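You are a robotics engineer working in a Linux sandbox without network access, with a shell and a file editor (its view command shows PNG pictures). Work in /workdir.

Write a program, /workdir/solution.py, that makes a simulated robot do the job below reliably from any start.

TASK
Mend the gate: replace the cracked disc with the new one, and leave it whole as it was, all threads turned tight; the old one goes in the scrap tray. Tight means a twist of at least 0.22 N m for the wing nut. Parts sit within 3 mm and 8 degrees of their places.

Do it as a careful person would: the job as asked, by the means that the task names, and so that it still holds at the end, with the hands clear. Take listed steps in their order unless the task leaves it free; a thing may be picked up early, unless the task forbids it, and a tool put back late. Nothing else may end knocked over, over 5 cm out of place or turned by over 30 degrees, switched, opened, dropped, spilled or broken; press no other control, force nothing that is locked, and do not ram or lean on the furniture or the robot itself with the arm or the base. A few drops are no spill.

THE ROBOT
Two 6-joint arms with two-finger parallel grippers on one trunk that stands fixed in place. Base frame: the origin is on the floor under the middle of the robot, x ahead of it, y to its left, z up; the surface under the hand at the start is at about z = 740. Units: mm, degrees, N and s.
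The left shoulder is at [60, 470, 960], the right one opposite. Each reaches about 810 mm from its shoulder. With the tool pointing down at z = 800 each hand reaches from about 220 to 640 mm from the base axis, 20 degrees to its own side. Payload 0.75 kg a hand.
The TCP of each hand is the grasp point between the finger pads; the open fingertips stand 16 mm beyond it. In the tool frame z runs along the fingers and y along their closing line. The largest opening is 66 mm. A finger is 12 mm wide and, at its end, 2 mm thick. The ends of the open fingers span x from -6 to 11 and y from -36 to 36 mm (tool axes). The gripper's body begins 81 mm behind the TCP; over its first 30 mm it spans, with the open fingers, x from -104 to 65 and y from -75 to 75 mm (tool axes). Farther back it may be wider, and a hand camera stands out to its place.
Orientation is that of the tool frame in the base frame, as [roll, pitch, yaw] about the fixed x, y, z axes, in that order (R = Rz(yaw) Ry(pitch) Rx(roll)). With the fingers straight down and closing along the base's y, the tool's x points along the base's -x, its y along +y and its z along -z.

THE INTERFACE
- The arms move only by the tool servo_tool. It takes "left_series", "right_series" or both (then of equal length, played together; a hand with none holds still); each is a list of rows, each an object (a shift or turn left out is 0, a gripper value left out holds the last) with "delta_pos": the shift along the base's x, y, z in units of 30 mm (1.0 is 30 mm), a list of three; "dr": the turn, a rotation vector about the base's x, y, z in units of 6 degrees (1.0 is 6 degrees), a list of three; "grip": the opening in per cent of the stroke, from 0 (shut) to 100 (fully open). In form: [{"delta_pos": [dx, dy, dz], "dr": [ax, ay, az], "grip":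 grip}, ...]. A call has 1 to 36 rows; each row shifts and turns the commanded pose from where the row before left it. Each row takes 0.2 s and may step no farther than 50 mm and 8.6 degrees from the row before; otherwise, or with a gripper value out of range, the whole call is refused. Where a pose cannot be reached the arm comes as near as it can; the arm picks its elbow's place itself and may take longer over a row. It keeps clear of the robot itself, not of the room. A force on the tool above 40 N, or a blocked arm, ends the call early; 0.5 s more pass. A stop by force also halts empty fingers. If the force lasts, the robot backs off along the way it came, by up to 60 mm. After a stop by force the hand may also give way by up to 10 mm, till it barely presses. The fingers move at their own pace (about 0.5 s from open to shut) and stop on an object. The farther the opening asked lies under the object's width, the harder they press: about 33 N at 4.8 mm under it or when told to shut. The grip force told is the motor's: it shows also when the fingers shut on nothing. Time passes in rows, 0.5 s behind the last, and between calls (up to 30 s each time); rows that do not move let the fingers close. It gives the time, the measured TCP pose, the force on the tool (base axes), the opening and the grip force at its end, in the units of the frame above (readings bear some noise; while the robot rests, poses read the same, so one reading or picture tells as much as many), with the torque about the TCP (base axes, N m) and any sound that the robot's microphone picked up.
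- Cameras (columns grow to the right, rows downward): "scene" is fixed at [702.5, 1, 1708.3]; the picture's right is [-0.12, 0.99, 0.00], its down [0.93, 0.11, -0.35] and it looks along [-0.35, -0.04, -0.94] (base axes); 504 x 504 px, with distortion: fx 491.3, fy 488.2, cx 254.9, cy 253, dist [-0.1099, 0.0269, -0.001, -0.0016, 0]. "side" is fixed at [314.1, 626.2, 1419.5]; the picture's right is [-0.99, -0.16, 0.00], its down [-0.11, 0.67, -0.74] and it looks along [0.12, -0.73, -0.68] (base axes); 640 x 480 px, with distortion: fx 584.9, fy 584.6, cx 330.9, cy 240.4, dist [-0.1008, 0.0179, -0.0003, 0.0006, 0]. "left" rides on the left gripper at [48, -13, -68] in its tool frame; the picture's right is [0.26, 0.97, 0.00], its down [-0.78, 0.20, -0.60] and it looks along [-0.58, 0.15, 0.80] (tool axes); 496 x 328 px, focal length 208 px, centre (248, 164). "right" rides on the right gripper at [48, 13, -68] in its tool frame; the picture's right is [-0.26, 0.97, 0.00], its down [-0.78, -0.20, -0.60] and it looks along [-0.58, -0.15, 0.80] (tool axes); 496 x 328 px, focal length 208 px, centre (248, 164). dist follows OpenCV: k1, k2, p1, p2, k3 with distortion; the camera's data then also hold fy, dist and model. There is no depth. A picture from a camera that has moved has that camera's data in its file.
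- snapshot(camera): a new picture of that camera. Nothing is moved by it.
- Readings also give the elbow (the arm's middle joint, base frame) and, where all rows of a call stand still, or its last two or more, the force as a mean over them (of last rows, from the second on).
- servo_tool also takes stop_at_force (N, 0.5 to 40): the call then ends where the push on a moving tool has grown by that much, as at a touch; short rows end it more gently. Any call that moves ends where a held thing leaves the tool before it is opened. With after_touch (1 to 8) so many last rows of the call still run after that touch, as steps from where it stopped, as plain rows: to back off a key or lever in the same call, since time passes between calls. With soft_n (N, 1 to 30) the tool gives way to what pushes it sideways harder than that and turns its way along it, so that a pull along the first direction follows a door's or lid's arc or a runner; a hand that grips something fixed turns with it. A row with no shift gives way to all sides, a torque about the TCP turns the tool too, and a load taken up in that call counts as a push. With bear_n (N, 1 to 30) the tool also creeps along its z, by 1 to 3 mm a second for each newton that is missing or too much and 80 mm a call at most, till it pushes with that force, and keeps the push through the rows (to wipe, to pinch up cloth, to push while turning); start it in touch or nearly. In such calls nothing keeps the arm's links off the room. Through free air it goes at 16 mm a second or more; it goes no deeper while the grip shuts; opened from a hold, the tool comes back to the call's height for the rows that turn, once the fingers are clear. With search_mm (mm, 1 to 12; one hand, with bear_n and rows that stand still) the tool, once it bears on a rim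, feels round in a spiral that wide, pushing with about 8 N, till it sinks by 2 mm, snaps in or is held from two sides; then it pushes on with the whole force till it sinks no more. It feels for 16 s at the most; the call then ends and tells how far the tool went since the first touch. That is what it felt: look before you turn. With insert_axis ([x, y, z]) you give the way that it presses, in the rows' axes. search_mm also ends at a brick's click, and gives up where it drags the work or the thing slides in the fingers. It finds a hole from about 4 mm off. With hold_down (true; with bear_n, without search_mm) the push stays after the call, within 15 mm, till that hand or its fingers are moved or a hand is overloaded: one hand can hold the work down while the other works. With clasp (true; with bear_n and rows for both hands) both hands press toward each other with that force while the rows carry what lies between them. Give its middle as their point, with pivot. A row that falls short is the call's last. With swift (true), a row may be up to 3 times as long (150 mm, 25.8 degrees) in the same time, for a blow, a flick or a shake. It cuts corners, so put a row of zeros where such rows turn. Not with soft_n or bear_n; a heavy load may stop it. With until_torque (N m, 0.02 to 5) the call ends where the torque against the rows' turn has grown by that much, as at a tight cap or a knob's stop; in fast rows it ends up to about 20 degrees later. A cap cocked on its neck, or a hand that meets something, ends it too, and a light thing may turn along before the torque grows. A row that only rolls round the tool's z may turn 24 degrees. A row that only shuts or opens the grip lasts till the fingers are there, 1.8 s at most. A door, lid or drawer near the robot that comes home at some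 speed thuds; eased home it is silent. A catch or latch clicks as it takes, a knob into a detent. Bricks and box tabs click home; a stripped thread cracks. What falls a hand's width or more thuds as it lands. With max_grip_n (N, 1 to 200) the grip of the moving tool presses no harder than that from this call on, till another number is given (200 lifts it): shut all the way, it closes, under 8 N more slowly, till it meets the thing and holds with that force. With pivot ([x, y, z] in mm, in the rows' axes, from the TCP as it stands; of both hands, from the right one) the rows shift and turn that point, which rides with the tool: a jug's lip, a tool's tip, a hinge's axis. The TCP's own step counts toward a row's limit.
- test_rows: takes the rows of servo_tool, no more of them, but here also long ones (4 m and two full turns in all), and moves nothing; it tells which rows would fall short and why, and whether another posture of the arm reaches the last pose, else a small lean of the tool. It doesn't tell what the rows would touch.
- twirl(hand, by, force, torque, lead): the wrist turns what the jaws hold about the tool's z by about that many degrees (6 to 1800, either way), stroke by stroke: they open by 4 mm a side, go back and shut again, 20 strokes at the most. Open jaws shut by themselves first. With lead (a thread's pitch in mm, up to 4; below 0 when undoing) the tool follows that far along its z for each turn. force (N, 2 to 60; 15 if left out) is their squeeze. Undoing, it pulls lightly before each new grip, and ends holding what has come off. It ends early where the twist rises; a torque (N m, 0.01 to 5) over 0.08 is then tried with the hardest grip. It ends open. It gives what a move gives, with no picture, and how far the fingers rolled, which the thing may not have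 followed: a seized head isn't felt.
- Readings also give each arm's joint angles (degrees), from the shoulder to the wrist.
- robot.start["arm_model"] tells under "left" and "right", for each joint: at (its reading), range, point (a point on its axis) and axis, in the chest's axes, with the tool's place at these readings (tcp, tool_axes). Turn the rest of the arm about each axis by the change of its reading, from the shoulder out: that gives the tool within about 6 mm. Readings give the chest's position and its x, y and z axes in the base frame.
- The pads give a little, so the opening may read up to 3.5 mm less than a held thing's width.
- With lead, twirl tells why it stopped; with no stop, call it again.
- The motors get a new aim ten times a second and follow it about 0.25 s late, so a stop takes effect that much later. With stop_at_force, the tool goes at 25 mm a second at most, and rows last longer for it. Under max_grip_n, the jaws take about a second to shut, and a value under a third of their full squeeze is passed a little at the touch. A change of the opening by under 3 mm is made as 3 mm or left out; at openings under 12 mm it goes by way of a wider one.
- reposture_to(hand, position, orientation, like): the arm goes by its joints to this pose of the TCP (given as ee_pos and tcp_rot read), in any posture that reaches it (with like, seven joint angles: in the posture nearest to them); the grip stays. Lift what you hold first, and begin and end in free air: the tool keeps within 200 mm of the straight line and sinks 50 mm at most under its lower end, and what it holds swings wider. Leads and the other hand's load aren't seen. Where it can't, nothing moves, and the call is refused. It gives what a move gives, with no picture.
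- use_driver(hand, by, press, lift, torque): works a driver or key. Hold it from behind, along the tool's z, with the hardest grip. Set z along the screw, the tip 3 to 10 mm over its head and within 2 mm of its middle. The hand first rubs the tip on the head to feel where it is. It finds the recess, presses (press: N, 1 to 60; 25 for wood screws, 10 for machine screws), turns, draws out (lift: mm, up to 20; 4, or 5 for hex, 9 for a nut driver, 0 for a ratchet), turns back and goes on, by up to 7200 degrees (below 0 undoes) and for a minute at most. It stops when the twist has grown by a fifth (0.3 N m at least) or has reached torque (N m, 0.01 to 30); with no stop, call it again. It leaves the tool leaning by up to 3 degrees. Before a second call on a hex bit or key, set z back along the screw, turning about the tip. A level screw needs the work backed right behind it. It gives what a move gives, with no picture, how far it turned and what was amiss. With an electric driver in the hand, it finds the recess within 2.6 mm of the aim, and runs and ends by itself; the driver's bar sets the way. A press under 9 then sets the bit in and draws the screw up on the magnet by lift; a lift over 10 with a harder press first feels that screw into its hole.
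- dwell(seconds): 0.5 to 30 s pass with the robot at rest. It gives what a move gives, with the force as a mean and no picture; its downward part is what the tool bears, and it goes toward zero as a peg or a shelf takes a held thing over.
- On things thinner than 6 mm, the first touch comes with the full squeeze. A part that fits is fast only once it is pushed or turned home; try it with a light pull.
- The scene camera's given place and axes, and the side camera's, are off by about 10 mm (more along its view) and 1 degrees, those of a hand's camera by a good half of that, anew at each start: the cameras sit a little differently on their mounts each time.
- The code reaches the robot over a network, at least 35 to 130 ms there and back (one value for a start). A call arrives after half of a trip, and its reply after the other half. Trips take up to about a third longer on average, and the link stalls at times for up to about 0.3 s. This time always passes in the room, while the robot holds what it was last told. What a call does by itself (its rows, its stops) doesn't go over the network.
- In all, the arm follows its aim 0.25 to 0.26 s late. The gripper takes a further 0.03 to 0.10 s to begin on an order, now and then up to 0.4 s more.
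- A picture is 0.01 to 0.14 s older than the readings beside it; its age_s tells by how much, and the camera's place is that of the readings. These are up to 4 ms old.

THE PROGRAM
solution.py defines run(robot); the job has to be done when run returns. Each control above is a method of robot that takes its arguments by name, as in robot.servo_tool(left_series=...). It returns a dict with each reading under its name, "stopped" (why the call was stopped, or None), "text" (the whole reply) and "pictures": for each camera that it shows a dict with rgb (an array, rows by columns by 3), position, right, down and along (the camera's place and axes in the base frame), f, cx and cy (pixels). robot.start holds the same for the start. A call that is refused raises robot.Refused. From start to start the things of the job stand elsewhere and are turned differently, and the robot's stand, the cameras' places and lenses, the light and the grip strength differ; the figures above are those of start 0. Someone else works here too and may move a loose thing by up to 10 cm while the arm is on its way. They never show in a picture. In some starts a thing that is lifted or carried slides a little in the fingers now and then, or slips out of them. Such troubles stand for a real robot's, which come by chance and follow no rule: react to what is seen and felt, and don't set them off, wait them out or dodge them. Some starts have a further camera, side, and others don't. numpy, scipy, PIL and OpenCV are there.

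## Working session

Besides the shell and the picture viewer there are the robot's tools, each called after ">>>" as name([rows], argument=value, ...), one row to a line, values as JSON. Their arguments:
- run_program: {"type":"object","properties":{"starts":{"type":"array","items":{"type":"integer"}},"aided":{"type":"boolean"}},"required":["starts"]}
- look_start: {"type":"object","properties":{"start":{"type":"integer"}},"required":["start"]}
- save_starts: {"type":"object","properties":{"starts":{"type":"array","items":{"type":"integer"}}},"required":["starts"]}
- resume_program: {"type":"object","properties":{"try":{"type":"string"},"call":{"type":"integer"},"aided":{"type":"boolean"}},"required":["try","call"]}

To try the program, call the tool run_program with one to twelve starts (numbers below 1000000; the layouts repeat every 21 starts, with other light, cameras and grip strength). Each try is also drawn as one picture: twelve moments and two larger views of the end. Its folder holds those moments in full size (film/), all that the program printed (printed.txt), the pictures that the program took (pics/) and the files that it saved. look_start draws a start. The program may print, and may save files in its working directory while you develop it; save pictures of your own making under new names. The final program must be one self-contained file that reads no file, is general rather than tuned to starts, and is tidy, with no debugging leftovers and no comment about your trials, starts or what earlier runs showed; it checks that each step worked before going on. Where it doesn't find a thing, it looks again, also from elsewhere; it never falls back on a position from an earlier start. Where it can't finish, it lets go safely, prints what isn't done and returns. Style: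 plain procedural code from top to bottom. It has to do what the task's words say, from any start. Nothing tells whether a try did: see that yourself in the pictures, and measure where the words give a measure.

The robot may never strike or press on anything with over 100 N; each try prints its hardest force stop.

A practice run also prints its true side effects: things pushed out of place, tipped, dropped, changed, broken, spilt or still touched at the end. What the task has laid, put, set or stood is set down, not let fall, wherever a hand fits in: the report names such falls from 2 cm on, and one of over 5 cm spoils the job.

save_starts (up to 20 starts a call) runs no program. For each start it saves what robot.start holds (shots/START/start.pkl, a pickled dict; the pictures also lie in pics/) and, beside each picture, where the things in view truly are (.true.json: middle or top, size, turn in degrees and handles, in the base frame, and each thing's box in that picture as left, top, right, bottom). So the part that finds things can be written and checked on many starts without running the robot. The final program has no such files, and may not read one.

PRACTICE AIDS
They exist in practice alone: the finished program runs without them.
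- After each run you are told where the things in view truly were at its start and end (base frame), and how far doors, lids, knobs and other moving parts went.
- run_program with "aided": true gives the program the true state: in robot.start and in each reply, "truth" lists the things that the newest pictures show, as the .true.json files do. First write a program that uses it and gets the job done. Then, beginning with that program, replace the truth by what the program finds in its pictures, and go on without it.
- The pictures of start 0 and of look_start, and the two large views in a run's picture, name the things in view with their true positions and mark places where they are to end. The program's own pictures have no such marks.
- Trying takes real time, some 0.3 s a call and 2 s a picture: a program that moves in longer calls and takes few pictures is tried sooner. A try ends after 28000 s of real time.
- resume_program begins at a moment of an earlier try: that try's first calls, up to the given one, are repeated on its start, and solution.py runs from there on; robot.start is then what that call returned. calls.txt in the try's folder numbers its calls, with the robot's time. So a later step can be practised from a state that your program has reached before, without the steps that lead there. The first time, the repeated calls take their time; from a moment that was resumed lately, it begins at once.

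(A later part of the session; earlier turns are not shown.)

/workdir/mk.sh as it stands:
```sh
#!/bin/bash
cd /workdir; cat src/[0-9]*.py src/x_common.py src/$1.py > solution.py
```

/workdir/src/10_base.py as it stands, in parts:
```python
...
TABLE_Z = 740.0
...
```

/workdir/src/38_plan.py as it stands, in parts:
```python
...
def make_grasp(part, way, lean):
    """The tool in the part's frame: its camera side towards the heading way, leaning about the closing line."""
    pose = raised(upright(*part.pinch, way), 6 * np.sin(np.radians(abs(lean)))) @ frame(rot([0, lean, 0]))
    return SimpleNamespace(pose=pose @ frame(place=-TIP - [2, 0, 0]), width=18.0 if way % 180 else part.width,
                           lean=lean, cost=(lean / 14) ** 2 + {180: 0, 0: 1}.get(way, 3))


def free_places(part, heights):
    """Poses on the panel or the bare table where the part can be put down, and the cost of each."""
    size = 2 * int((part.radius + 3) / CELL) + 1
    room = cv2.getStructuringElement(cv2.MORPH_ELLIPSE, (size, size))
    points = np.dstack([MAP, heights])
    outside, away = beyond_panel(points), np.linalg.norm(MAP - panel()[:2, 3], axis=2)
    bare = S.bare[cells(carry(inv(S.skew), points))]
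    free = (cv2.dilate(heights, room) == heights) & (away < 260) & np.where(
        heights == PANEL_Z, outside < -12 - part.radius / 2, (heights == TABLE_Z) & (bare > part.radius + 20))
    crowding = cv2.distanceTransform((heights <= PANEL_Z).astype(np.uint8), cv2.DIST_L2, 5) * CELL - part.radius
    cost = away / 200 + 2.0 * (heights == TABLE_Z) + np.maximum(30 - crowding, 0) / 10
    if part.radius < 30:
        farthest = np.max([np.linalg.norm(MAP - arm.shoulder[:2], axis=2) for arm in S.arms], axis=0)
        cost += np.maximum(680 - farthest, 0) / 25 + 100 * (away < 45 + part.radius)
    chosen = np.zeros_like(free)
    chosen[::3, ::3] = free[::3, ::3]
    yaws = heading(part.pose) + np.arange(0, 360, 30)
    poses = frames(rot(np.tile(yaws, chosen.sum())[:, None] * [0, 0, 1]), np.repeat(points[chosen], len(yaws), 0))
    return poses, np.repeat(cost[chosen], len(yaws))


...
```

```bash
        poses[:, :3, 3] += start + shares * (end - start) - carry_all(poses, TIP[None])[:, 0]
        swept = carry_all(poses, points)
        rises = np.maximum((heights[cells(swept)] + 11 - swept[..., 2]).max(1), 0)
        rises = (rises - 6.0 * count * np.abs(shares - shares.T)).max(1)
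        if rises[0] < 5:
            break
        lift(arm, rises[0])
    postures = [solve(arm, raised(*step[:2]), step[2]) for step in zip(poses, rises, postures)]
    drive(arm, postures[1:] + postures[-1:], gap)
    relax(arm)


def viewpoint(arm, target, height, turn=0.0):
    """A pose from which the hand's camera shows a place from about this height; turn is the wrist's roll."""
    yaw = home(arm, frame(place=target)) + turn
    pose = upright(*target[:2], target[2] + height + TIP[2], yaw) @ frame(place=(0.35 * height - 10, 0, 0))
    out = pose[:2, 3] - arm.shoulder[:2]
    reach = np.sqrt(585 ** 2 - (carry(pose, WRIST) - arm.shoulder)[2] ** 2)
    pose[:2, 3] = arm.shoulder[:2] + out * min(1, reach / np.linalg.norm(out))
    return pose


def retire(arm):
    """Put an arm aside, clear of the table and of the fixed cameras' view."""
    if tool(arm)[2, 3] < 880:
        travel(arm, viewpoint(arm, np.r_[tool(arm)[:2, 3], PANEL_Z], 125,
                              wrap(heading(tool(arm)) - home(arm, tool(arm))) / 2))
    rest = upright(330, 480 * arm.side, 1000, 180)
    if np.linalg.norm(tool(arm)[:3, 3] - rest[:3, 3]) > 60:
        swing_to(arm, rest)
    if S.active is arm:
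        S.active = None
E
cat > src/40_steps.py <<'E'


# ---------------------------------------------------------------- finding things again

def find_panel(arm):
    """Measure the panel from above and then from near by, and set the survey's map right by it."""
    for turn in (0, -50, 50, None, 0, -50):
        if turn is None:
            survey([])
            continue
        go = swing_to if tool(arm)[2, 3] > 950 else travel
        go(arm, viewpoint(arm, carry(panel(), (81, 0, 0)), 140, turn))
        S.active = arm
        if not watch(arm, (20, 20, 45))["sighted"]:
            continue
        travel(arm, viewpoint(arm, carry(panel(), (70, 0, 0)), 80, -70), None if arm.part else 30)
        if watch(arm, (0, 5, 15))["sighted"]:
            break
    else:
        raise Trouble("the hand's camera does not show the panel")
    if S.board is not None:
        S.skew, S.board = panel() @ inv(S.board), None
        for thing in S.surveyed:
            thing.pose = S.skew @ thing.pose


def call(arm):
    """Let this arm work while the other stays aside."""
    if S.active is not arm:
        if S.active:
            retire(S.active)
        find_panel(arm)


def scan(arm, thing, picture):
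    """The best fit of a thing anywhere within 12 cm of its last place, apart from the other things."""
    best, most, step = None, LEAST_QUALITY + 0.1, max(thing.radius * 0.8, 24)
    others = [other for other in S.parts if other is not thing and other is not arm.part]
    for shift in np.mgrid[-120:121:step, -120:121:step, :1].reshape(3, -1).T:
        place = thing.pose[:3, 3] + shift
        place[2] = PANEL_Z if beyond_panel(place) < 0 else TABLE_Z
        seen = inv(camera(arm)) @ flat(*place, heading(thing.pose))
        if seen[2, 3] < 30 or np.any(np.abs(project(picture, seen, (0, 0, 0)) - [248, 164]) > [260, 176]):
            continue
        pose, quality = fit_shape(picture, seen, thing.shape, [0.6 * step, 0.6 * step, 4, 0, 0, thing.period / 2], count=1200)
        pose = camera(arm) @ pose
        if quality > most and all(np.linalg.norm((pose - other.pose)[:2, 3]) > 12 for other in others):
            best, most = pose, quality
    S.quality = most
    return best


def search(arm, thing):
    """Look for a thing that is not where it was, from several sides and then with the fixed cameras."""
    for height, turn in ((70, -60), (110, 0), (110, -120), (110, 110), (150, 50)):
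        travel(arm, viewpoint(arm, thing.pose[:3, 3], height, turn))
        pose = scan(arm, thing, watch(arm, (0, 5, 20, 45)))
        if pose is not None:
            thing.pose = pose
            return
    if thing not in (S.tray, S.new_disc):
        raise Trouble("the " + thing.name + " is not to be found")
    survey([thing])
    call(arm)


def watch_panel(arm):
    """Measure the panel from where the hand is; if it has gone, find it and give None."""
    picture = watch(arm, (0, 5, 12))
    if picture["sighted"]:
        return picture
    find_panel(arm)
    return None


# ---------------------------------------------------------------- handling a part

def carried(arm):
    return tool(arm) @ arm.held


def on_stud(part):
    return np.hypot(*on_panel(part.pose)[:2, 3]) < 6


def lift(arm, height):
    """Raise the tool straight up by at least so much."""
    goal = raised(tool(arm), height + 1.5)
    for attempt in range(5):
        glide(arm, goal, pace=4.0 if arm.part else 6.0, insist=2.0 if attempt else 1.0)
        if tool(arm)[2, 3] > goal[2, 3] - 4:
            return
    raise Trouble("the hand does not rise")


def take(arm, part, grasp):
    """Go down on a part and close the fingers on it; False if that did not work."""
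    for height, within in ((part.top - part.pinch[2] + 8, 2.0), (0, 1.0), (0, 1.0), (0, 1.0)):
        settle(arm, raised(part.pose @ grasp.pose, height), within=within, level=4.0 if height else 1.5)
        if not spot(arm, part, watch(arm)) and height:
            return False
        if np.abs(carry(part.pose @ grasp.pose, TIP) - carry(tool(arm), TIP)).max() < 1.7:
            break
    grip(arm, 0)
    if not grasp.width - 5 < arm.gap < grasp.width + 1.5:
        grip(arm, grasp.width + 16)
        return False
    arm.part, arm.width, arm.held = part, grasp.width, inv(tool(arm)) @ part.pose
    arm.held[1, 3] -= carry(arm.held, part.pinch)[1]
    return True


def release(arm):
    arm.part.pose, arm.part = carried(arm), None
    grip(arm, arm.width + 16)


def draw_off(arm):
    """Draw the held part up off the stud; if the panel comes along, put it back and give False."""
    watch(arm)
    for _ in range(8):
        before, angles = on_panel(carried(arm)), arm.angles
        if before[2, 3] > STUD_TOP + 3:
            return True
        rise = 7.0 if before[2, 3] < arm.part.seat + 7 else 11.0
        goal = panel() @ flat(0, 0, before[2, 3] + rise, heading(before)) @ inv(arm.held)
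        settle(arm, goal, arm.held[:3, 3], within=3.0, level=3.0, tries=4)
        watch(arm)
        if on_panel(carried(arm))[2, 3] < before[2, 3] + 2:
            drive(arm, [joints(arm) + (angles - arm.angles) * share for share in (0.25, 0.5, 0.75, 1, 1)])
            break
    release(arm)
    return False


def set_down(arm, pose):
    """Lower the held part onto its place and let go."""
    settle(arm, raised(pose, 9) @ inv(arm.held), arm.held[:3, 3], within=3.0, level=4.0)
    watch(arm)
    for attempt in range(4):
        glide(arm, raised(pose, -2.0) @ inv(arm.held), arm.held[:3, 3], insist=2.0 if attempt else 1.0)
        if carried(arm)[2, 3] < pose[2, 3] + 1.2:
            break
    part = arm.part
    release(arm)
    part.pose = flat(*part.pose[:2, 3], pose[2, 3], heading(part.pose))


def thread_on(arm):
    """Bring the held part's hole over the stud, slide it down to its seat and let go."""
    def aim(place, height):
        return panel() @ flat(*place, height) @ inv(arm.held), arm.held[:3, 3]

    def where():
        return on_panel(carried(arm))[:3, 3]

    part, drift = arm.part, np.zeros(2)
    for _ in range(10):
        for _ in range(6):
            if where()[2] > STUD_TOP + 25 or np.hypot(*where()[:2]) > 10:
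                travel(arm, aim((0, 0), STUD_TOP + 12)[0])
            else:
                settle(arm, *aim(-drift, STUD_TOP + 4.5), within=0.5, level=1.6)
            if watch_panel(arm) and np.linalg.norm(where()[:2] + drift) < 0.8 and where()[2] < STUD_TOP + 7.5:
                break
        start = where()[:2]
        glide(arm, *aim(start, STUD_TOP - 4), pace=2.5, tilt=4.0)
        watch(arm)
        drift = np.clip(0.4 * drift + 0.6 * (where()[:2] - start), -2.5, 2.5)
        for _ in range(3):
            if where()[2] > STUD_TOP - 2:
                glide(arm, *aim(-0.3 * where()[:2], STUD_TOP - 3.5), pace=1.5, tilt=4.0)
                watch(arm)
        if where()[2] <= STUD_TOP - 2 and np.hypot(*where()[:2]) < 3:
            break
        lift(arm, max(STUD_TOP + 4 - where()[2], 3))
    else:
        raise Trouble("the " + part.name + " does not go onto the stud")
    for _ in range(7):
        if where()[2] < part.seat + 1.5:
            break
        glide(arm, *aim((0, 0), max(where()[2] - 10, part.seat - 1.5)), pace=3.0, insist=1.5)
        watch(arm)
    release(arm)
    part.pose = panel() @ flat(0, 0, part.seat, heading(on_panel(part.pose)))


def make_trip(part, goals, finals, direct, deliver):
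    """Plan and make one trip with a part. deliver puts it at its goal. Gives whether it was set down as planned."""
    trip = plan(part, goals, finals, direct)
    if trip.arm is not S.active:
        call(trip.arm)
        return False
    arm, part.pose, end = trip.arm, trip.start, on_panel(trip.end)
    travel(arm, raised(part.pose @ trip.grasp.pose, part.top + 28), trip.grasp.width + 16)
    picture = watch(arm)
    expected = part.pose
    if not spot(arm, part, picture, 14, 20):
        search(arm, part)
        return False
    if np.linalg.norm((part.pose - expected)[:2, 3]) > 8 or not take(arm, part, trip.grasp):
        return False
    try:
        if on_stud(part) and not draw_off(arm):
            return False
        if trip.final:
            deliver(arm, trip.end)
        else:
            travel(arm, raised(panel() @ end, 20) @ inv(arm.held))
            watch(arm)
            set_down(arm, panel() @ end)
    except Slipped:
        part.pose, arm.part = carried(arm), None
        lift(arm, 25)
        grip(arm, 30)
        search(arm, part)
        return False
    lift(arm, part.top + 6)
    if not spot(arm, part, watch(arm), 6, 20, 2.5):
        search(arm, part)
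    return True


# ---------------------------------------------------------------- the wing nut's thread

def wrist_roll(arm):
    return wrap(heading(tool(arm)) - home(arm, panel()))


def twist(arm):
    return S.reply[arm.hand + "_ft_torque"][2]


def over_stud(arm, height, turn):
    return upright(*carry(panel(), (0, 0, height)), home(arm, panel()) + turn) @ frame(place=-TIP)


def grip_nut(arm, sense):
    """Look at the nut and take it by its hub, wound back for a stroke: sense is 1 to undo it, -1 to do it up."""
    nut = S.nut
    for _ in range(6):
        if np.hypot(*carry(on_panel(tool(arm)), TIP)[:2]) > 6 or arm.gap < 40:
            travel(arm, over_stud(arm, 56, -90), 46)
        else:
            lift(arm, max(on_panel(nut.pose)[2, 3] + 8 - carry(on_panel(tool(arm)), TIP)[2], 3))
            roll(arm, -90 - wrist_roll(arm))
        picture = watch_panel(arm)
        if picture is None or not (spot(arm, nut, picture, 2, 35, 2) or spot(arm, nut, picture, 2, 90, 5)):
            continue
        height = np.clip(on_panel(nut.pose)[2, 3] + 0.5, 19, nut.seat)
        nut.pose = panel() @ flat(0, 0, height, heading(on_panel(nut.pose)))
        turn = wrap(heading(nut.pose) - home(arm, panel()) + 82 * sense, 180) - 70 * sense
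        if carry(on_panel(tool(arm)), TIP)[2] > height + 20:
            settle(arm, over_stud(arm, height + 22, -90), within=1.5, level=4.0)
            watch(arm)
        roll(arm, turn - wrist_roll(arm))
        settle(arm, over_stud(arm, height + 3.3, turn), within=1.5)
        grip(arm, 0)
        if 10 < arm.gap < 15:
            return
        grip(arm, 46)
    raise Trouble("the fingers get no hold on the wing nut")


def leave_nut(arm, sense):
    relax(arm)
    grip(arm, 46)
    S.nut.pose = panel() @ flat(0, 0, on_panel(S.nut.pose)[2, 3] + 0.5 * sense, heading(on_panel(tool(arm))) - 20 * sense)


def undo_nut(arm, strokes):
    """Turn the nut anticlockwise by so many half turns, bearing on it so that the panel stays put."""
    for stroke in range(strokes):
        grip_nut(arm, 1)
        low = on_panel(S.nut.pose)[2, 3] < 21 and stroke < 2
        press(arm, 9 if low else 3)
        if low:
            roll(arm, 60, 8)
        roll(arm, 90 - wrist_roll(arm))
        leave_nut(arm, 1)


def do_up_nut(arm):
    """Run the nut down and tighten it; gives the twist that it has reached."""
    running, firm = [], False
    for _ in range(26):
        grip_nut(arm, -1)
        press(arm, 10 if firm else 3)
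        stood, last = heading(panel()), 0.0
        while wrist_roll(arm) > (-150 if firm else -82):
            roll(arm, -10 if firm else -30, 10 if firm else 16)
            load = twist(arm) - (np.median(running) if len(running) > 4 else 0.1)
            if firm:
                watch(arm)
                if min(load, last) > TIGHT or abs(heading(panel()) - stood) > 6:
                    leave_nut(arm, -1)
                    return max(load, last)
                last = load
            elif load > 0.15 and on_panel(S.nut.pose)[2, 3] < 22:
                firm = True
                press(arm, 10)
            else:
                running.append(twist(arm))
        leave_nut(arm, -1)
    raise Trouble("the wing nut does not tighten")


TIGHT = 0.35
E
cat > src/50_job.py <<'E'


# ---------------------------------------------------------------- the job

def worker():
    """The arm that reaches the stud best."""
    return min(S.arms, key=lambda arm: np.linalg.norm(arm.shoulder[:2] - panel()[:2, 3]))


def seat_goals(part):
    return (panel() @ flat(0, 0, part.seat))[None]


def put_aside(part):
    """Take a part off the stud and lay it down within reach."""
    for attempt in range(8):
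        if not on_stud(part):
            return
        if part is S.nut and attempt % 2 == 0:
            call(worker())
            undo_nut(worker(), 2 if attempt else 14)
        make_trip(part, seat_goals(part), part.grasps[:1], False, None)
    if on_stud(part):
        raise Trouble("the " + part.name + " does not come off the stud")


def lay_in_tray(arm, end):
    for _ in range(4):
        end = flat(*S.tray.pose[:2, 3], TABLE_Z + 4, heading(end))
        travel(arm, raised(end, 45) @ inv(arm.held))
        if not spot(arm, S.tray, watch(arm), 16, 8):
            search(arm, S.tray)
        elif np.linalg.norm((S.tray.pose - end)[:2, 3]) < 6:
            return set_down(arm, flat(*S.tray.pose[:2, 3], S.tray.pose[2, 3] + 4, heading(end)))
    raise Trouble("the tray is not to be found")


def scrap(part):
    """Lay a part in the tray."""
    for _ in range(12):
        if np.abs((inv(S.tray.pose) @ part.pose)[:2, 3]).max() < 23:
            return
        goals = np.array([flat(*S.tray.pose[:2, 3], TABLE_Z + 4, yaw) for yaw in range(0, 360, 15)])
        make_trip(part, goals, [grasp for grasp in part.grasps if abs(grasp.lean) < 30], True, lay_in_tray)
    raise Trouble("the " + part.name + " is not in the tray")


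def put_on(part):
    """Put a part on the stud."""
    for _ in range(12):
        if on_stud(part):
            return
        make_trip(part, seat_goals(part), part.grasps[:1], True, lambda arm, end: thread_on(arm))
    raise Trouble("the " + part.name + " is not on the stud")


def prepare(robot):
    """Set up the arms and the things, and find where they are."""
    S.robot, S.active, S.parts = robot, None, []
    S.arms = [make_arm(hand, robot.start) for hand in HANDS]
    S.state, S.doubt = np.zeros(15), np.diag(np.array([0.5, 0.5, 0.5, 2, 2, 3] * 2 + [1, 1, 1]) ** 2)
    for arm in S.arms:
        arm.mount, agreed = find_mount(arm, robot.start["pictures"][arm.hand])
    S.nut = make_thing("wing nut", nut_shape(), 180, (0, 0, 2), 14, 25)
    S.spacer = make_thing("spacer", spacer_shape(), 0, (0, 0, 5), 18, 3)
    S.old_disc, S.new_disc = (make_thing(name, disc_shape(), 360, (28, 0, 6), 11) for name in ("cracked disc", "new disc"))
    S.tray = make_thing("scrap tray", tray_shape(), 90)
    survey([S.new_disc, S.tray])
    S.old_disc.pose, S.spacer.pose, S.nut.pose = (raised(panel(), height) for height in (0, 3, 19))
    S.parts = [S.nut, S.spacer, S.old_disc, S.new_disc]
    for part in S.parts:
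        part.grasps = [make_grasp(part, way, lean) for way in ((180, 0, 90, 270) if part.period == 360 else (180,))
                       for lean in (0, 12, -12, 24, -24, 34, -34, 43, -43)]


def mend(robot):
    prepare(robot)
    put_aside(S.nut)
    put_aside(S.spacer)
    scrap(S.old_disc)
    put_on(S.new_disc)
    put_on(S.spacer)
    put_on(S.nut)
    call(worker())
    print("twist", do_up_nut(worker()))
    for arm in S.arms:
        retire(arm)
E
cat > src/x_common.py <<'E'


import pickle, functools, traceback
np.set_printoptions(precision=2,suppress=True,linewidth=200,sign=' ',floatmode='fixed')
LOG=[]; TRACE=open('trace.txt','w'); S.T={}; NCALL=[0]
def say(*a): print(*a,file=TRACE,flush=True)
def truths(r): return {t['name']:t for t in r.get('truth',[])}
def f1(v): return '['+' '.join('%.1f'%x for x in v)+']'
def pz(P): return f1(np.r_[P[:3,3],heading(P),np.degrees(np.arccos(min(1,abs(P[2,2]))))])
def extra(r):
    return ' '.join(l for l in r['text'].split('\n') if not l.startswith(('left_','right_','chest','time_s')) and 'allow' not in l and l.strip())[:200]
def tell(tag,arm):
    r=S.reply; h=arm.hand
    say('%4.0f #%d %-9s'%(r['time_s'],NCALL[0],tag),h[0],f1(carry(inv(panel())@tool(arm),TIP)),'tilt',f1(np.degrees(tool(arm)[:2,2])),'yaw %.0f'%heading(inv(panel())@tool(arm)),'gap',arm.gap,'Fz',r[h+'_wrist_force'][2],'Tz',r[h+'_ft_torque'][2],
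        ('part '+pz(on_panel(carried(arm)))) if arm.part else '')
DEPTH=[0]
def traced(name):
    fn=globals()[name]
    @functools.wraps(fn)
    def w(arm,*a,**k):
        DEPTH[0]+=1
        try: out=fn(arm,*a,**k)
        finally: DEPTH[0]-=1
        if DEPTH[0]==0: tell(name+('!' if out is False else ''),arm)
        return out
    globals()[name]=w
for n in ('swing_to','travel','glide','settle','press','roll','grip','lift'): traced(n)
def headed(name):
    fn=globals()[name]
    def w(*a,**k):
        say('==',name,*[getattr(x,'hand',None) or getattr(x,'name','') for x in a if isinstance(x,SimpleNamespace)])
        try: out=fn(*a,**k)
        except Slipped: say('==!! SLIP in',name); raise
        if out is False: say('==!',name,'False')
        return out
    globals()[name]=w
for n in ('survey','find_panel','search','take','draw_off','set_down','thread_on','make_trip','undo_nut','do_up_nut','lay_in_tray','put_aside','scrap','put_on'): headed(n)
_note=note
def note(r):
    if r.get('stopped') or extra(r): say('   >>> ',r.get('stopped'),'|',extra(r))
    return _note(r)
_plan=plan
def plan(part,*a):
    t=_plan(part,*a); say('   plan',t.arm.hand,'way %.0f lean %d cost %.1f'%(heading(t.grasp.pose),t.grasp.lean,t.cost),pz(on_panel(t.start)),'->',pz(on_panel(t.end)),t.final); return t
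def look(arm):
    r=S.robot.snapshot(camera=arm.hand); picture=dict(r['pictures'][arm.hand]); picture["clear"]=clear_view(arm,picture)
    S.T=truths(r)
    LOG.append(dict(tag='',pic=dict(picture,clear=picture['clear'].astype(np.uint8),rgb=cv2.imencode('.png',picture['rgb'])[1]),cam=camera(arm),tool=tool(arm),panel=panel(),truth=S.T,hand=arm.hand,gap=arm.gap,mount=arm.mount,held=arm.held.copy() if arm.part else None,part=arm.part.name if arm.part else None,poses={t.name:t.pose for t in S.parts+[S.tray]}))
    LOG[-1]['pic']['clear']=cv2.imencode('.png',LOG[-1]['pic']['clear'])[1]
    return picture
def tr(n):
    T=S.T
    if n not in T: return ''
    t=T[n]
    if 'nuc end panel' in T and n!='nuc end panel':
        p=T['nuc end panel']; c=carry(inv(flat(*p['centre'][:2],757,p['yaw'])@flat(-81,0,0)),[*t['centre'][:2],t['foot_top_z'][0]])
        return 'T %.0f %.0f %.0f y%d t%d'%(*c,wrap(t['yaw']-p['yaw']),t['tilt'])
    return 'TW %d %d %d y%d t%d'%(*t['centre'][:2],t['foot_top_z'][0],t['yaw'],t['tilt'])
_watch=watch
def watch(arm,*a):
    p=_watch(arm,*a); LOG[-1].update(cam=camera(arm),tool=tool(arm),panel=panel())
    say('       watch',len(LOG)-1,'+' if p['sighted'] else 'NO',S.fit,f1(np.r_[carry(panel(),(81,0,0))[:2],S.state[14]]),tr('nuc end panel'),*(('q%.2f/%.2f'%S.quality,'at',pz(on_panel(carried(arm))),tr(arm.part.name)) if arm.part else ()))
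    return p
_spot=spot
def spot(arm,part,picture,*a,**k):
    ok=_spot(arm,part,picture,*a,**k); say('       spot',part.name,'q%.2f'%S.quality,'' if ok else 'FAIL',pz(on_panel(part.pose) if 'nuc end panel' in S.T else part.pose),tr(part.name)); return ok
_scan=scan
def scan(arm,thing,picture):
    P=_scan(arm,thing,picture); say('       scan',thing.name,'q%.2f'%S.quality,'None' if P is None else pz(on_panel(P) if 'nuc end panel' in S.T else P),tr(thing.name)); return P
class Counting:
    def __init__(s,r): s.r=r; s.start=r.start; s.Refused=r.Refused
    def __getattr__(s,n):
        def f(**k):
            NCALL[0]+=1
            return getattr(s.r,n)(**k)
        return f
def run(robot):
    try: experiment(Counting(robot))
    except Exception as e: say(traceback.format_exc()); print('FAILED',repr(e),'t=%.0f'%S.reply['time_s'])
    finally: pickle.dump(LOG,open('log.pkl','wb'))
E
cat > src/x12.py <<'E'
def experiment(robot):
    mend(robot)
E
./mk.sh x12
cat > w/pv.py <<'E'
import sys,glob,pickle,time; sys.path.insert(0,'/workdir/w'); from vis import save,tile
exec(''.join(open(f).read() for f in sorted(glob.glob('/workdir/src/[0-9]*.py'))))
np.set_printoptions(precision=2,suppress=True,linewidth=200)
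def load(r):
    L=pickle.load(open(glob.glob('/workdir/runs/'+r)[0]+'/log.pkl','rb'))
    for l in L:
        p=l['pic']
        if p['rgb'].ndim<3: p['rgb']=cv2.imdecode(p['rgb'],1); p['clear']=cv2.imdecode(p['clear'],0)
        if 'clear' in p: p['clear']=p['clear'].astype(np.float32)
    return L
def overlay(p,pose,shape,half=45,k=4,text='',centre=(0,0,8)):
    sup,sh=edge_support(p,edge_field(p),pose[None],shape); px=project(p,pose,shape[:,:3]); c=project(p,pose,np.array(centre,float))
    M=np.array([[k,0,k*(half-c[0])],[0,k,k*(half-c[1])]],float)
    im=cv2.warpAffine(p['rgb'],M,(int(2*half*k),int(2*half*k)),flags=cv2.INTER_CUBIC); im=(255*(im/255.)**.7).astype(np.uint8)
    for q,s,v in zip(px,sup[0],sh[0]):
        if v: cv2.circle(im,tuple(int(round(x)) for x in M@np.r_[q,1]),1,(0,255,0) if s>.5 else (255,0,0),-1)
    cv2.putText(im,text,(3,14),0,.45,(255,255,0),1); return im
def pz(P): return np.r_[P[:3,3],heading(P)]
E
sed -i "s/    im=L\[i\]\['pic'\]\['rgb'\]/    im=L[i]['pic']['rgb']; im=cv2.imdecode(im,1) if im.ndim<3 else im/" w/shots.py
cat > w/g2.py <<'E'
from pv import *
from vis import start,truth
def setup(s):
    d=start(s); T=truth(s); c=T['cracked disc']
    S.active=None; S.arms=[make_arm(h,d) for h in HANDS]; S.state=np.r_[np.zeros(12),c['centre'][:2],c['yaw']]
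    S.nut = make_thing("wing nut", nut_shape(), 180, (0, 0, 2), 14, 25)
    S.spacer = make_thing("spacer", spacer_shape(), 0, (0, 0, 5), 18, 3)
    S.old_disc, S.new_disc = (make_thing(name, disc_shape(), 360, (28, 0, 6), 11) for name in ("cracked disc", "new disc"))
    S.tray = make_thing("scrap tray", tray_shape(), 90)
    S.old_disc.pose, S.spacer.pose, S.nut.pose = (raised(panel(), height) for height in (0, 3, 25))
    for t in (S.new_disc,S.tray): t.pose=flat(*T[t.name]['centre'][:2],740,T[t.name]['yaw'])
    S.parts = [S.nut, S.spacer, S.old_disc, S.new_disc]
    for part in S.parts:
        part.grasps = [make_grasp(part, way, lean) for way in ((180, 0, 90, 270) if part.period == 360 else (180,)) for lean in (0, 12, -12, 24, -24, 34, -34, 43, -43)]
    S.skew=np.eye(4); S.bare=np.where((MAP[...,0]>380)&(MAP[...,0]<580)&(np.abs(MAP[...,1])<250),100,0)
def go(part,goals,finals,direct):
    out=''
    for k in range(3):
        try: t=plan(part,goals(),finals,direct)
        except Trouble as e: return out+' TROUBLE'
        S.active=t.arm
        ang=[posture(t.arm,p@t.grasp.pose) for p in (t.start,t.end)]
        out+=' %s w%.0f l%d c%.1f r%.0f>%.0f'%(t.arm.hand[0],heading(t.grasp.pose)%360,t.grasp.lean,t.cost,ang[0][5],ang[1][5])
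        part.pose=t.end
        if t.final: break
        out+='@%d,%d,%d'%tuple(on_panel(t.end)[:3,3])
        if not direct: break
    return out
if __name__=='__main__':
  for s in range(21):
    setup(s); t0=time.time(); S.active=worker(); o=[]
    for p in (S.nut,S.spacer): o.append(go(p,lambda:seat_goals(p),p.grasps[:1],False))
    p=S.old_disc; o.append(go(p,lambda:np.array([flat(*S.tray.pose[:2, 3], TABLE_Z + 4, yaw) for yaw in range(0, 360, 15)]),[g for g in p.grasps if abs(g.lean)<30],True))
    for p in (S.new_disc,S.spacer,S.nut): o.append(go(p,lambda:seat_goals(p),p.grasps[:1],True))
    print(s,' |'.join(o),'%.1fs'%(time.time()-t0))
E
cd w && python g2.py
```

```text
0  l w180 l0 c6.4 r-46>-53@-91,-10,-17 | l w180 l0 c6.3 r-46>-56@-72,51,-17 | r w180 l12 c3.3 r142>64 | l w180 l0 c2.2 r-43>-44 | l w180 l0 c0.4 r-56>-46 | l w180 l0 c0.5 r-53>-46 1.2s
1  l w180 l0 c5.8 r-34>-44@-85,46,-17 | l w180 l0 c4.5 r-34>-43@-24,81,0 | r w180 l0 c2.2 r147>96 | l w180 l-12 c7.5 r16>46@44,-63,0 l w180 l0 c0.5 r37>-33 | l w180 l0 c0.1 r-43>-34 | l w180 l0 c0.1 r-44>-34 2.2s
2  r w180 l0 c5.1 r155>115@74,60,0 | r w180 l0 c5.2 r155>139@133,71,0 | r w180 l0 c2.2 r154>107 | l w180 l-12 c8.0 r44>67@-13,-64,0 r w180 l0 c1.8 r63>154 | r w180 l0 c0.7 r139>155 | r w180 l0 c0.8 r115>155 1.8s
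3  l w180 l0 c6.0 r-29>-35@-93,15,-17 | l w180 l0 c5.9 r-29>-38@-72,60,-17 | r w180 l12 c3.1 r124>64 | l w180 l0 c2.2 r-80>-27 | l w180 l0 c0.2 r-38>-29 | l w180 l0 c0.3 r-35>-29 1.0s
4  l w180 l0 c5.7 r-45>-55@-75,59,-17 | l w180 l0 c5.7 r-45>-52@-84,-1,-17 | r w180 l12 c3.4 r143>84 | l w360 l-12 c9.0 r-70>-46@73,-29,0 l w180 l0 c1.9 r142>-43 | l w180 l0 c0.1 r-52>-45 | l w180 l0 c0.1 r-55>-45 1.4s
5  l w180 l0 c5.5 r-31>-39@-18,74,0 | l w180 l0 c5.7 r-31>-40@-73,49,-17 | l w180 l0 c5.1 r-30>-23@12,-67,0 r w180 l12 c1.9 r128>64 | l w180 l0 c3.3 r132>-30 | l w180 l0 c0.1 r-40>-31 | l w180 l0 c0.2 r-39>-31 1.5s
6  l w180 l0 c5.3 r-63>-60@-11,-78,0 | l w180 l0 c5.1 r-63>-55@49,-75,0 | l w180 l-12 c6.4 r-70>-21@134,-66,0 r w180 l0 c1.5 r127>96 | l w180 l0 c1.4 r-18>-61 | l w180 l0 c0.1 r-55>-63 | l w180 l0 c0.1 r-60>-63 1.2s
7  r w180 l12 c6.0 r130>118@93,0,0 | r w180 l12 c6.1 r129>114@117,47,0 | r w180 l0 c0.9 r135>88 | l w0 l0 c9.6 r-77>6@-4,-57,0 r w180 l0 c2.4 r-74>135 | r w180 l0 c1.6 r125>137 | r w180 l0 c1.6 r130>137 1.0s
8  l w180 l0 c5.9 r-42>-54@-121,36,-17 | r w180 l0 c5.4 r128>116@117,66,0 | r w180 l0 c2.5 r157>98 | l w180 l-24 c10.1 r48>81@53,-54,0 r w180 l0 c2.0 r64>157 | r w180 l0 c1.0 r116>158 | l w180 l0 c0.6 r-54>-42 2.4s
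9  r w180 l12 c5.3 r123>110@94,-4,0 | r w180 l0 c5.2 r131>129@69,-51,0 | r w180 l0 c0.1 r129>81 | l w0 l0 c9.9 r4>83@-100,-93,-17 r w180 l0 c1.6 r-148>129 | r w180 l0 c0.9 r129>131 | r w180 l0 c0.9 r123>131 1.1s
10  l w180 l0 c6.0 r-26>-42@-79,125,-17 | l w180 l0 c6.2 r-26>-35@-25,81,0 | r w180 l0 c2.2 r136>77 | l w180 l0 c1.9 r-59>-25 | l w180 l0 c0.9 r-35>-26 | l w180 l0 c0.1 r-42>-26 1.7s
11  r w180 l0 c4.4 r148>139@83,48,0 | r w180 l0 c4.4 r118>141@111,2,0 | r w180 l0 c1.4 r147>89 | l w90 l-24 c13.8 r-16>29@56,-62,0 r w180 l0 c1.9 r12>147 | r w180 l0 c0.5 r141>148 | r w180 l0 c0.5 r139>148 1.5s
12  l w180 l0 c5.4 r-52>-56@17,75,0 | l w180 l0 c4.6 r-52>-46@-4,-82,0 | l w180 l0 c4.4 r-50>-8@113,-60,0 r w180 l0 c1.0 r123>93 | l w180 l0 c1.3 r20>-50 | l w180 l0 c0.5 r-46>-52 | l w180 l0 c0.1 r-56>-52 1.6s
13  l w180 l0 c5.5 r-39>-33@-13,-77,0 | l w180 l0 c5.7 r-39>-47@-83,18,-17 | l w180 l-12 c5.9 r-45>-33@73,-67,0 r w180 l12 c2.0 r125>71 | l w180 l0 c1.7 r-77>-38 | l w180 l0 c0.1 r-47>-39 | l w180 l0 c0.1 r-33>-39 1.0s
14  l w180 l0 c5.3 r-45>-51@-14,75,0 | l w180 l0 c5.7 r-45>-55@-72,57,-17 | r w180 l12 c3.9 r152>56 | l w180 l0 c1.1 r-14>-42 | l w180 l0 c0.1 r-55>-45 | l w180 l0 c0.1 r-51>-45 1.6s
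15  l w180 l0 c6.3 r-33>-42@-79,52,-17 | l w180 l0 c6.2 r-33>-38@-84,4,-17 | r w180 l12 c2.1 r129>64 | l w180 l0 c3.8 r136>-31 | l w180 l0 c0.4 r-38>-33 | l w180 l0 c0.4 r-42>-33 1.3s
16  r w180 l12 c6.1 r135>122@96,32,0 | r w180 l12 c6.3 r135>116@138,75,0 | r w180 l0 c1.0 r140>81 | l w180 l0 c9.6 r69>-34@-100,-116,-17 r w180 l0 c2.8 r145>140 | r w180 l0 c1.7 r126>142 | r w180 l0 c1.7 r133>142 0.9s
17  l w180 l0 c5.7 r-18>-24@-87,26,-17 | l w180 l0 c3.7 r-18>-27@-28,81,0 | r w180 l12 c2.2 r116>64 | l w0 l34 c19.4 r129>119@82,2,0 r w180 l0 c2.5 r136>124 | l w180 l0 c0.6 r-27>-18 | l w180 l0 c0.1 r-24>-18 1.4s
18  l w180 l0 c5.7 r-46>-56@-76,58,-17 | l w180 l0 c5.9 r-46>-41@-27,-81,0 | r w180 l12 c3.1 r144>71 | l w180 l0 c1.0 r-55>-44 | l w180 l0 c0.1 r-41>-46 | l w180 l0 c0.1 r-56>-46 1.3s
19  l w180 l0 c4.7 r-13>-20@32,77,0 | l w180 l0 c4.6 r-13>-23@-21,82,0 | l w180 l0 c5.1 r-13>-35@46,-58,0 r w180 l12 c2.2 r136>77 | l w180 l0 c0.9 r9>-13 | l w180 l0 c0.1 r-23>-13 | l w180 l0 c0.2 r-20>-13 1.1s
20  r w180 l0 c3.8 r131>121@94,28,0 | r w180 l0 c3.7 r131>122@52,71,0 | r w180 l0 c1.7 r129>68 | l w180 l0 c7.6 r-30>-25@-102,11,-17 r w180 l0 c1.4 r135>129 | r w180 l0 c0.1 r122>131 | r w180 l0 c0.1 r121>131 1.3s
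```

```bash
cd /workdir && python - <<'E'
p='src/38_plan.py'; s=open(p).read()
s=s.replace('cost=(lean / 14) ** 2 + {180: 0, 0: 1}.get(way, 3))','cost=(lean / (14 if part.radius > 30 else 6)) ** 2 + {180: 0, 0: 1}.get(way, 3))')
s=s.replace('cost = away / 200 + 2.0 * (heights == TABLE_Z) + np.maximum(30 - crowding, 0) / 10','cost = away / 200 + 3.0 * (heights == TABLE_Z) + np.maximum(30 - crowding, 0) / 10')
s=s.replace('np.maximum(680 - farthest, 0) / 25','np.maximum(660 - farthest, 0) / 30')
open(p,'w').write(s)
E
./mk.sh x12; cd w; python g2.py | cut -c1-100 | head -8
```

```text
0  l w180 l0 c7.4 r-46>-53@-91,-10,-17 | l w180 l0 c5.8 r-46>-42@-25,-76,0 | r w180 l12 c3.3 r142>64
1  l w180 l0 c6.0 r-34>-42@-24,69,0 | l w180 l0 c6.7 r-34>-42@-85,22,-17 | r w180 l0 c2.2 r147>96 | 
2  r w180 l0 c5.1 r155>115@74,60,0 | r w180 l0 c5.1 r155>120@84,1,0 | r w180 l0 c2.2 r154>107 | l w1
3  l w180 l0 c7.0 r-29>-35@-93,15,-17 | l w180 l0 c6.5 r-29>-23@-26,-72,0 | r w180 l12 c3.1 r124>64 
4  l w180 l0 c6.6 r-45>-41@-20,-70,0 | l w180 l0 c6.6 r-45>-36@40,-79,0 | r w180 l12 c3.4 r143>84 | 
5  l w180 l0 c5.5 r-31>-39@-18,74,0 | l w180 l0 c4.8 r-31>-24@-27,-83,0 | l w180 l-12 c5.1 r-37>-26@
6  l w180 l0 c4.6 r-63>-55@38,-78,0 | l w180 l0 c3.8 r-63>-61@-23,-80,0 | l w180 l-12 c6.4 r-70>-21@
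7  r w180 l0 c6.7 r137>130@93,0,0 | r w180 l0 c6.6 r137>137@67,-59,0 | r w180 l0 c0.9 r135>88 | l w0
```

>>> run_program(starts=[0], aided=true)

```text
start 0: the program ran to its end; ended at 708 s after 609 calls; force stops 0; side effects: none; picture: runs/021_start0/film.png
truly, at the start (base frame, mm): nuc end panel middle [427.0, -33.0, 763.0], turned -95.0 degrees; new disc middle [547.0, 228.0, 749.0], turned -72.0 degrees; spacer middle [434.0, 48.0, 768.0], turned -95.0 degrees; wing nut middle [434.0, 48.0, 786.0], turned -95.0 degrees; cracked disc middle [434.0, 48.0, 766.0], turned -95.0 degrees; scrap top [425.0, -295.0, 744.0], turned -90.0 degrees; scrap tray middle [425.0, -295.0, 755.0], turned -90.0 degrees; entrance gate leaflet middle [745.0, -91.0, 873.0], turned -95.0 degrees
truly, at the end (base frame, mm): nuc end panel middle [418.0, -24.0, 763.0], turned -93.0 degrees; new disc middle [422.0, 57.0, 766.0], turned -94.0 degrees; spacer middle [422.0, 57.0, 768.0], turned -94.0 degrees; wing nut middle [423.0, 57.0, 786.0], turned -142.0 degrees; cracked disc middle [429.0, -294.0, 753.0], turned -60.0 degrees; scrap top [425.0, -295.0, 744.0], turned -90.0 degrees; honey section middle [320.0, -665.0, 794.0], turned -88.0 degrees; honey section middle [408.0, -669.0, 794.0], turned -91.0 degrees; honey section middle [496.0, -665.0, 794.0], turned -89.0 degrees; scrap tray middle [425.0, -295.0, 755.0], turned -90.0 degrees; honey section middle [584.0, -669.0, 794.0], turned -92.0 degrees
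twist 0.6
```

View /workdir/runs/021_start0/film.png

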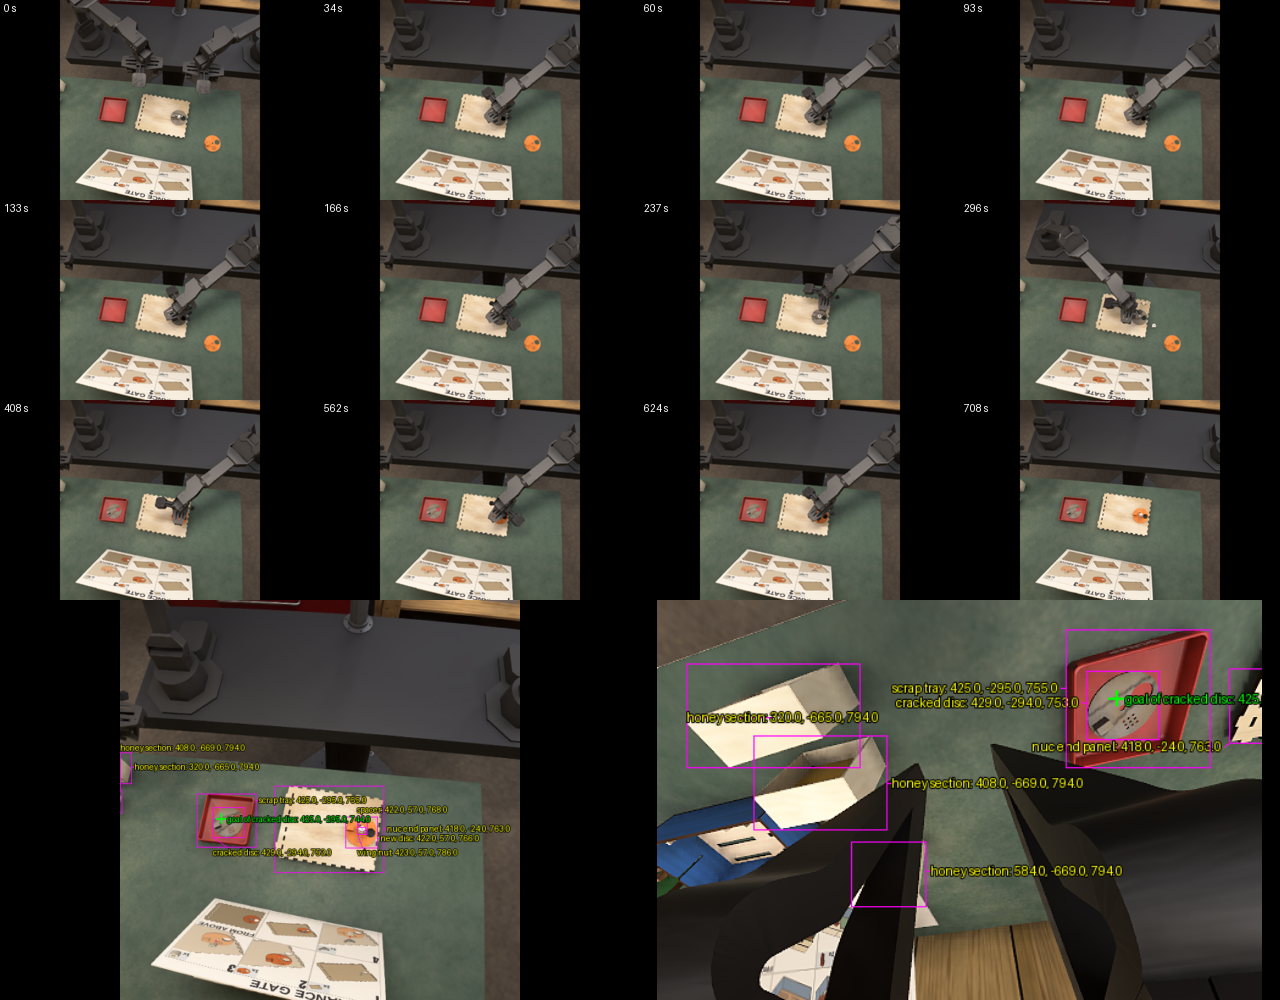

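```bash
cd /workdir && wc runs/021_start0/trace.txt && grep -n "==" runs/021_start0/trace.txt | tr '\n' ' '; echo; sed -n 1,42p runs/021_start0/trace.txt | cut -c1-150
```

```text
  589 10501 51255 runs/021_start0/trace.txt
1:== survey 4:== put_aside wing nut 5:== find_panel left 10:== undo_nut left 154:== make_trip wing nut 159:== take left wing nut  170:== draw_off left 176:== set_down left 186:== put_aside spacer 187:== make_trip spacer 192:== take left spacer  200:== draw_off left 210:== set_down left 219:== scrap cracked disc 220:== make_trip cracked disc 224:== find_panel right 229:==! make_trip False 230:== make_trip cracked disc 235:== take right cracked disc  243:== draw_off right 253:== lay_in_tray right 260:== set_down right 271:== put_on new disc 272:== make_trip new disc 276:== find_panel left 281:==! make_trip False 282:== make_trip new disc 287:== take left new disc  295:== thread_on left 312:== put_on spacer 313:== make_trip spacer 318:== take left spacer  326:== thread_on left 347:== put_on wing nut 348:== make_trip wing nut 353:== take left wing nut  361:== thread_on left 396:== do_up_nut left 
== survey
   2 #1 swing_to  l [332.3 479.1 226.8] tilt [-0.2 -0.1] yaw -180 gap 66.0 Fz 3.7 Tz 0.01 
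   4 #2 swing_to  r [331.9 -478.6 226.6] tilt [-0.3 0.1] yaw 180 gap 66.0 Fz 3.1 Tz -0.04 
== put_aside wing nut
== find_panel left
   7 #4 swing_to  l [44.7 -29.6 149.3] tilt [0.5 -0.9] yaw -139 gap 66.0 Fz -4.2 Tz -0.03 
       watch 0 + (20, 209, 215) [435.5 -24.9 -93.7] TW 427 -33 740 y-95 t0
  12 #7 travel    l [34.6 -11.3 81.0] tilt [-0.1 0.1] yaw 152 gap 29.9 Fz 1.2 Tz -0.01 
       watch 1 + (0, 134, 134) [434.8 -25.6 -94.4] TW 427 -33 740 y-95 t0
== undo_nut left
  14 #10 travel    l [-1.2 -1.4 55.3] tilt [-0.0 0.1] yaw 137 gap 46.0 Fz -2.3 Tz 0.01 
       watch 2 + (0, 175, 177) [435.0 -25.3 -94.1] TW 427 -33 740 y-95 t0
       spot wing nut q1.13  [0.3 0.0 18.0 0.1 0.0] T -0 -0 19 y0 t0
  16 #12 settle    l [0.5 -0.7 42.0] tilt [0.8 -1.0] yaw 136 gap 46.0 Fz -0.3 Tz -0.01 
       watch 3 + (0, 168, 169) [434.8 -25.2 -94.2] TW 427 -33 740 y-95 t0
  17 #14 roll      l [-0.9 -1.5 37.5] tilt [0.8 -1.0] yaw -168 gap 46.0 Fz -0.3 Tz -0.03 
  23 #19 settle    l [0.7 0.2 23.0] tilt [-0.2 0.1] yaw -168 gap 46.0 Fz -0.8 Tz -0.01 
  24 #20 grip      l [1.1 0.5 23.4] tilt [-0.2 0.1] yaw -168 gap 12.5 Fz 0.7 Tz -0.04 
  25 #21 press     l [1.3 0.7 23.0] tilt [0.0 0.1] yaw -168 gap 12.5 Fz 19.3 Tz 0.08 
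  28 #22 roll      l [0.1 1.6 21.2] tilt [0.1 0.3] yaw -108 gap 12.1 Fz 18.5 Tz -0.11 
  29 #23 roll      l [-0.8 0.9 21.3] tilt [-0.1 0.4] yaw -44 gap 12.1 Fz 16.4 Tz -0.03 
  31 #25 grip      l [-1.1 0.7 23.9] tilt [-0.3 0.6] yaw -44 gap 46.2 Fz 1.0 Tz 0.0 
  32 #26 lift      l [0.1 2.0 31.4] tilt [-0.4 0.8] yaw -44 gap 46.2 Fz -1.3 Tz -0.02 
  34 #27 roll      l [0.8 1.4 32.2] tilt [-0.6 0.7] yaw 137 gap 46.2 Fz -0.2 Tz -0.04 
       watch 4 + (0, 167, 169) [435.3 -24.5 -94.2] TW 427 -32 740 y-95 t0
       spot wing nut q1.35  [0.1 0.0 18.8 -67.7 0.0] T 1 0 19 y112 t0
  35 #29 roll      l [2.3 1.7 33.0] tilt [-0.4 0.5] yaw 124 gap 46.2 Fz -1.4 Tz -0.02 
  36 #30 settle    l [0.8 0.9 24.3] tilt [-0.2 0.2] yaw 124 gap 46.2 Fz 0.5 Tz -0.04 
  37 #31 grip      l [0.5 0.5 22.8] tilt [-0.2 0.2] yaw 124 gap 12.5 Fz 4.0 Tz -0.01 
  39 #32 press     l [0.3 0.6 21.8] tilt [-0.0 0.1] yaw 124 gap 12.1 Fz 18.0 Tz -0.02 
  41 #33 roll      l [0.2 0.4 21.4] tilt [-0.1 0.1] yaw -176 gap 11.9 Fz 19.8 Tz -0.07 
  43 #34 roll      l [0.7 -0.1 21.7] tilt [-0.1 0.2] yaw -44 gap 12.1 Fz 16.0 Tz -0.05 
  44 #36 grip      l [-0.9 -1.3 21.8] tilt [-0.4 0.5] yaw -43 gap 46.0 Fz -0.4 Tz 0.03 
  46 #37 lift      l [0.9 0.3 32.3] tilt [-0.5 0.7] yaw -43 gap 46.0 Fz -0.8 Tz -0.03 
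  48 #38 roll      l [1.1 1.1 33.8] tilt [-0.6 0.6] yaw 137 gap 46.0 Fz -1.2 Tz 0.0 
       watch 5 + (0, 166, 167) [434.7 -23.8 -94.0] TW 426 -31 740 y-95 t0
       spot wing nut q1.27  [0.5 -0.2 18.4 -65.9 0.0] T 1 1 20 y-66 t0
  49 #40 roll      l [1.4 2.6 33.9] tilt [-0.5 0.6] yaw 126 gap 46.0 Fz -1.0 Tz 0.06 
  50 #41 settle    l [-0.6 0.1 22.4] tilt [-0.4 0.7] yaw 126 gap 46.0 Fz 0.7 Tz -0.03 
  51 #42 grip      l [-0.6 0.0 22.3] tilt [-0.4 0.7] yaw 126 gap 12.5 Fz 0.4 Tz -0.04 
  53 #43 press     l [-0.5 0.1 22.2] tilt [-0.4 0.6] yaw 126 gap 12.5 Fz 10.4 Tz 0.05 
  55 #44 roll      l [-0.1 -1.0 22.0] tilt [-0.5 0.8] yaw -44 gap 12.1 Fz 9.5 Tz -0.1 
```

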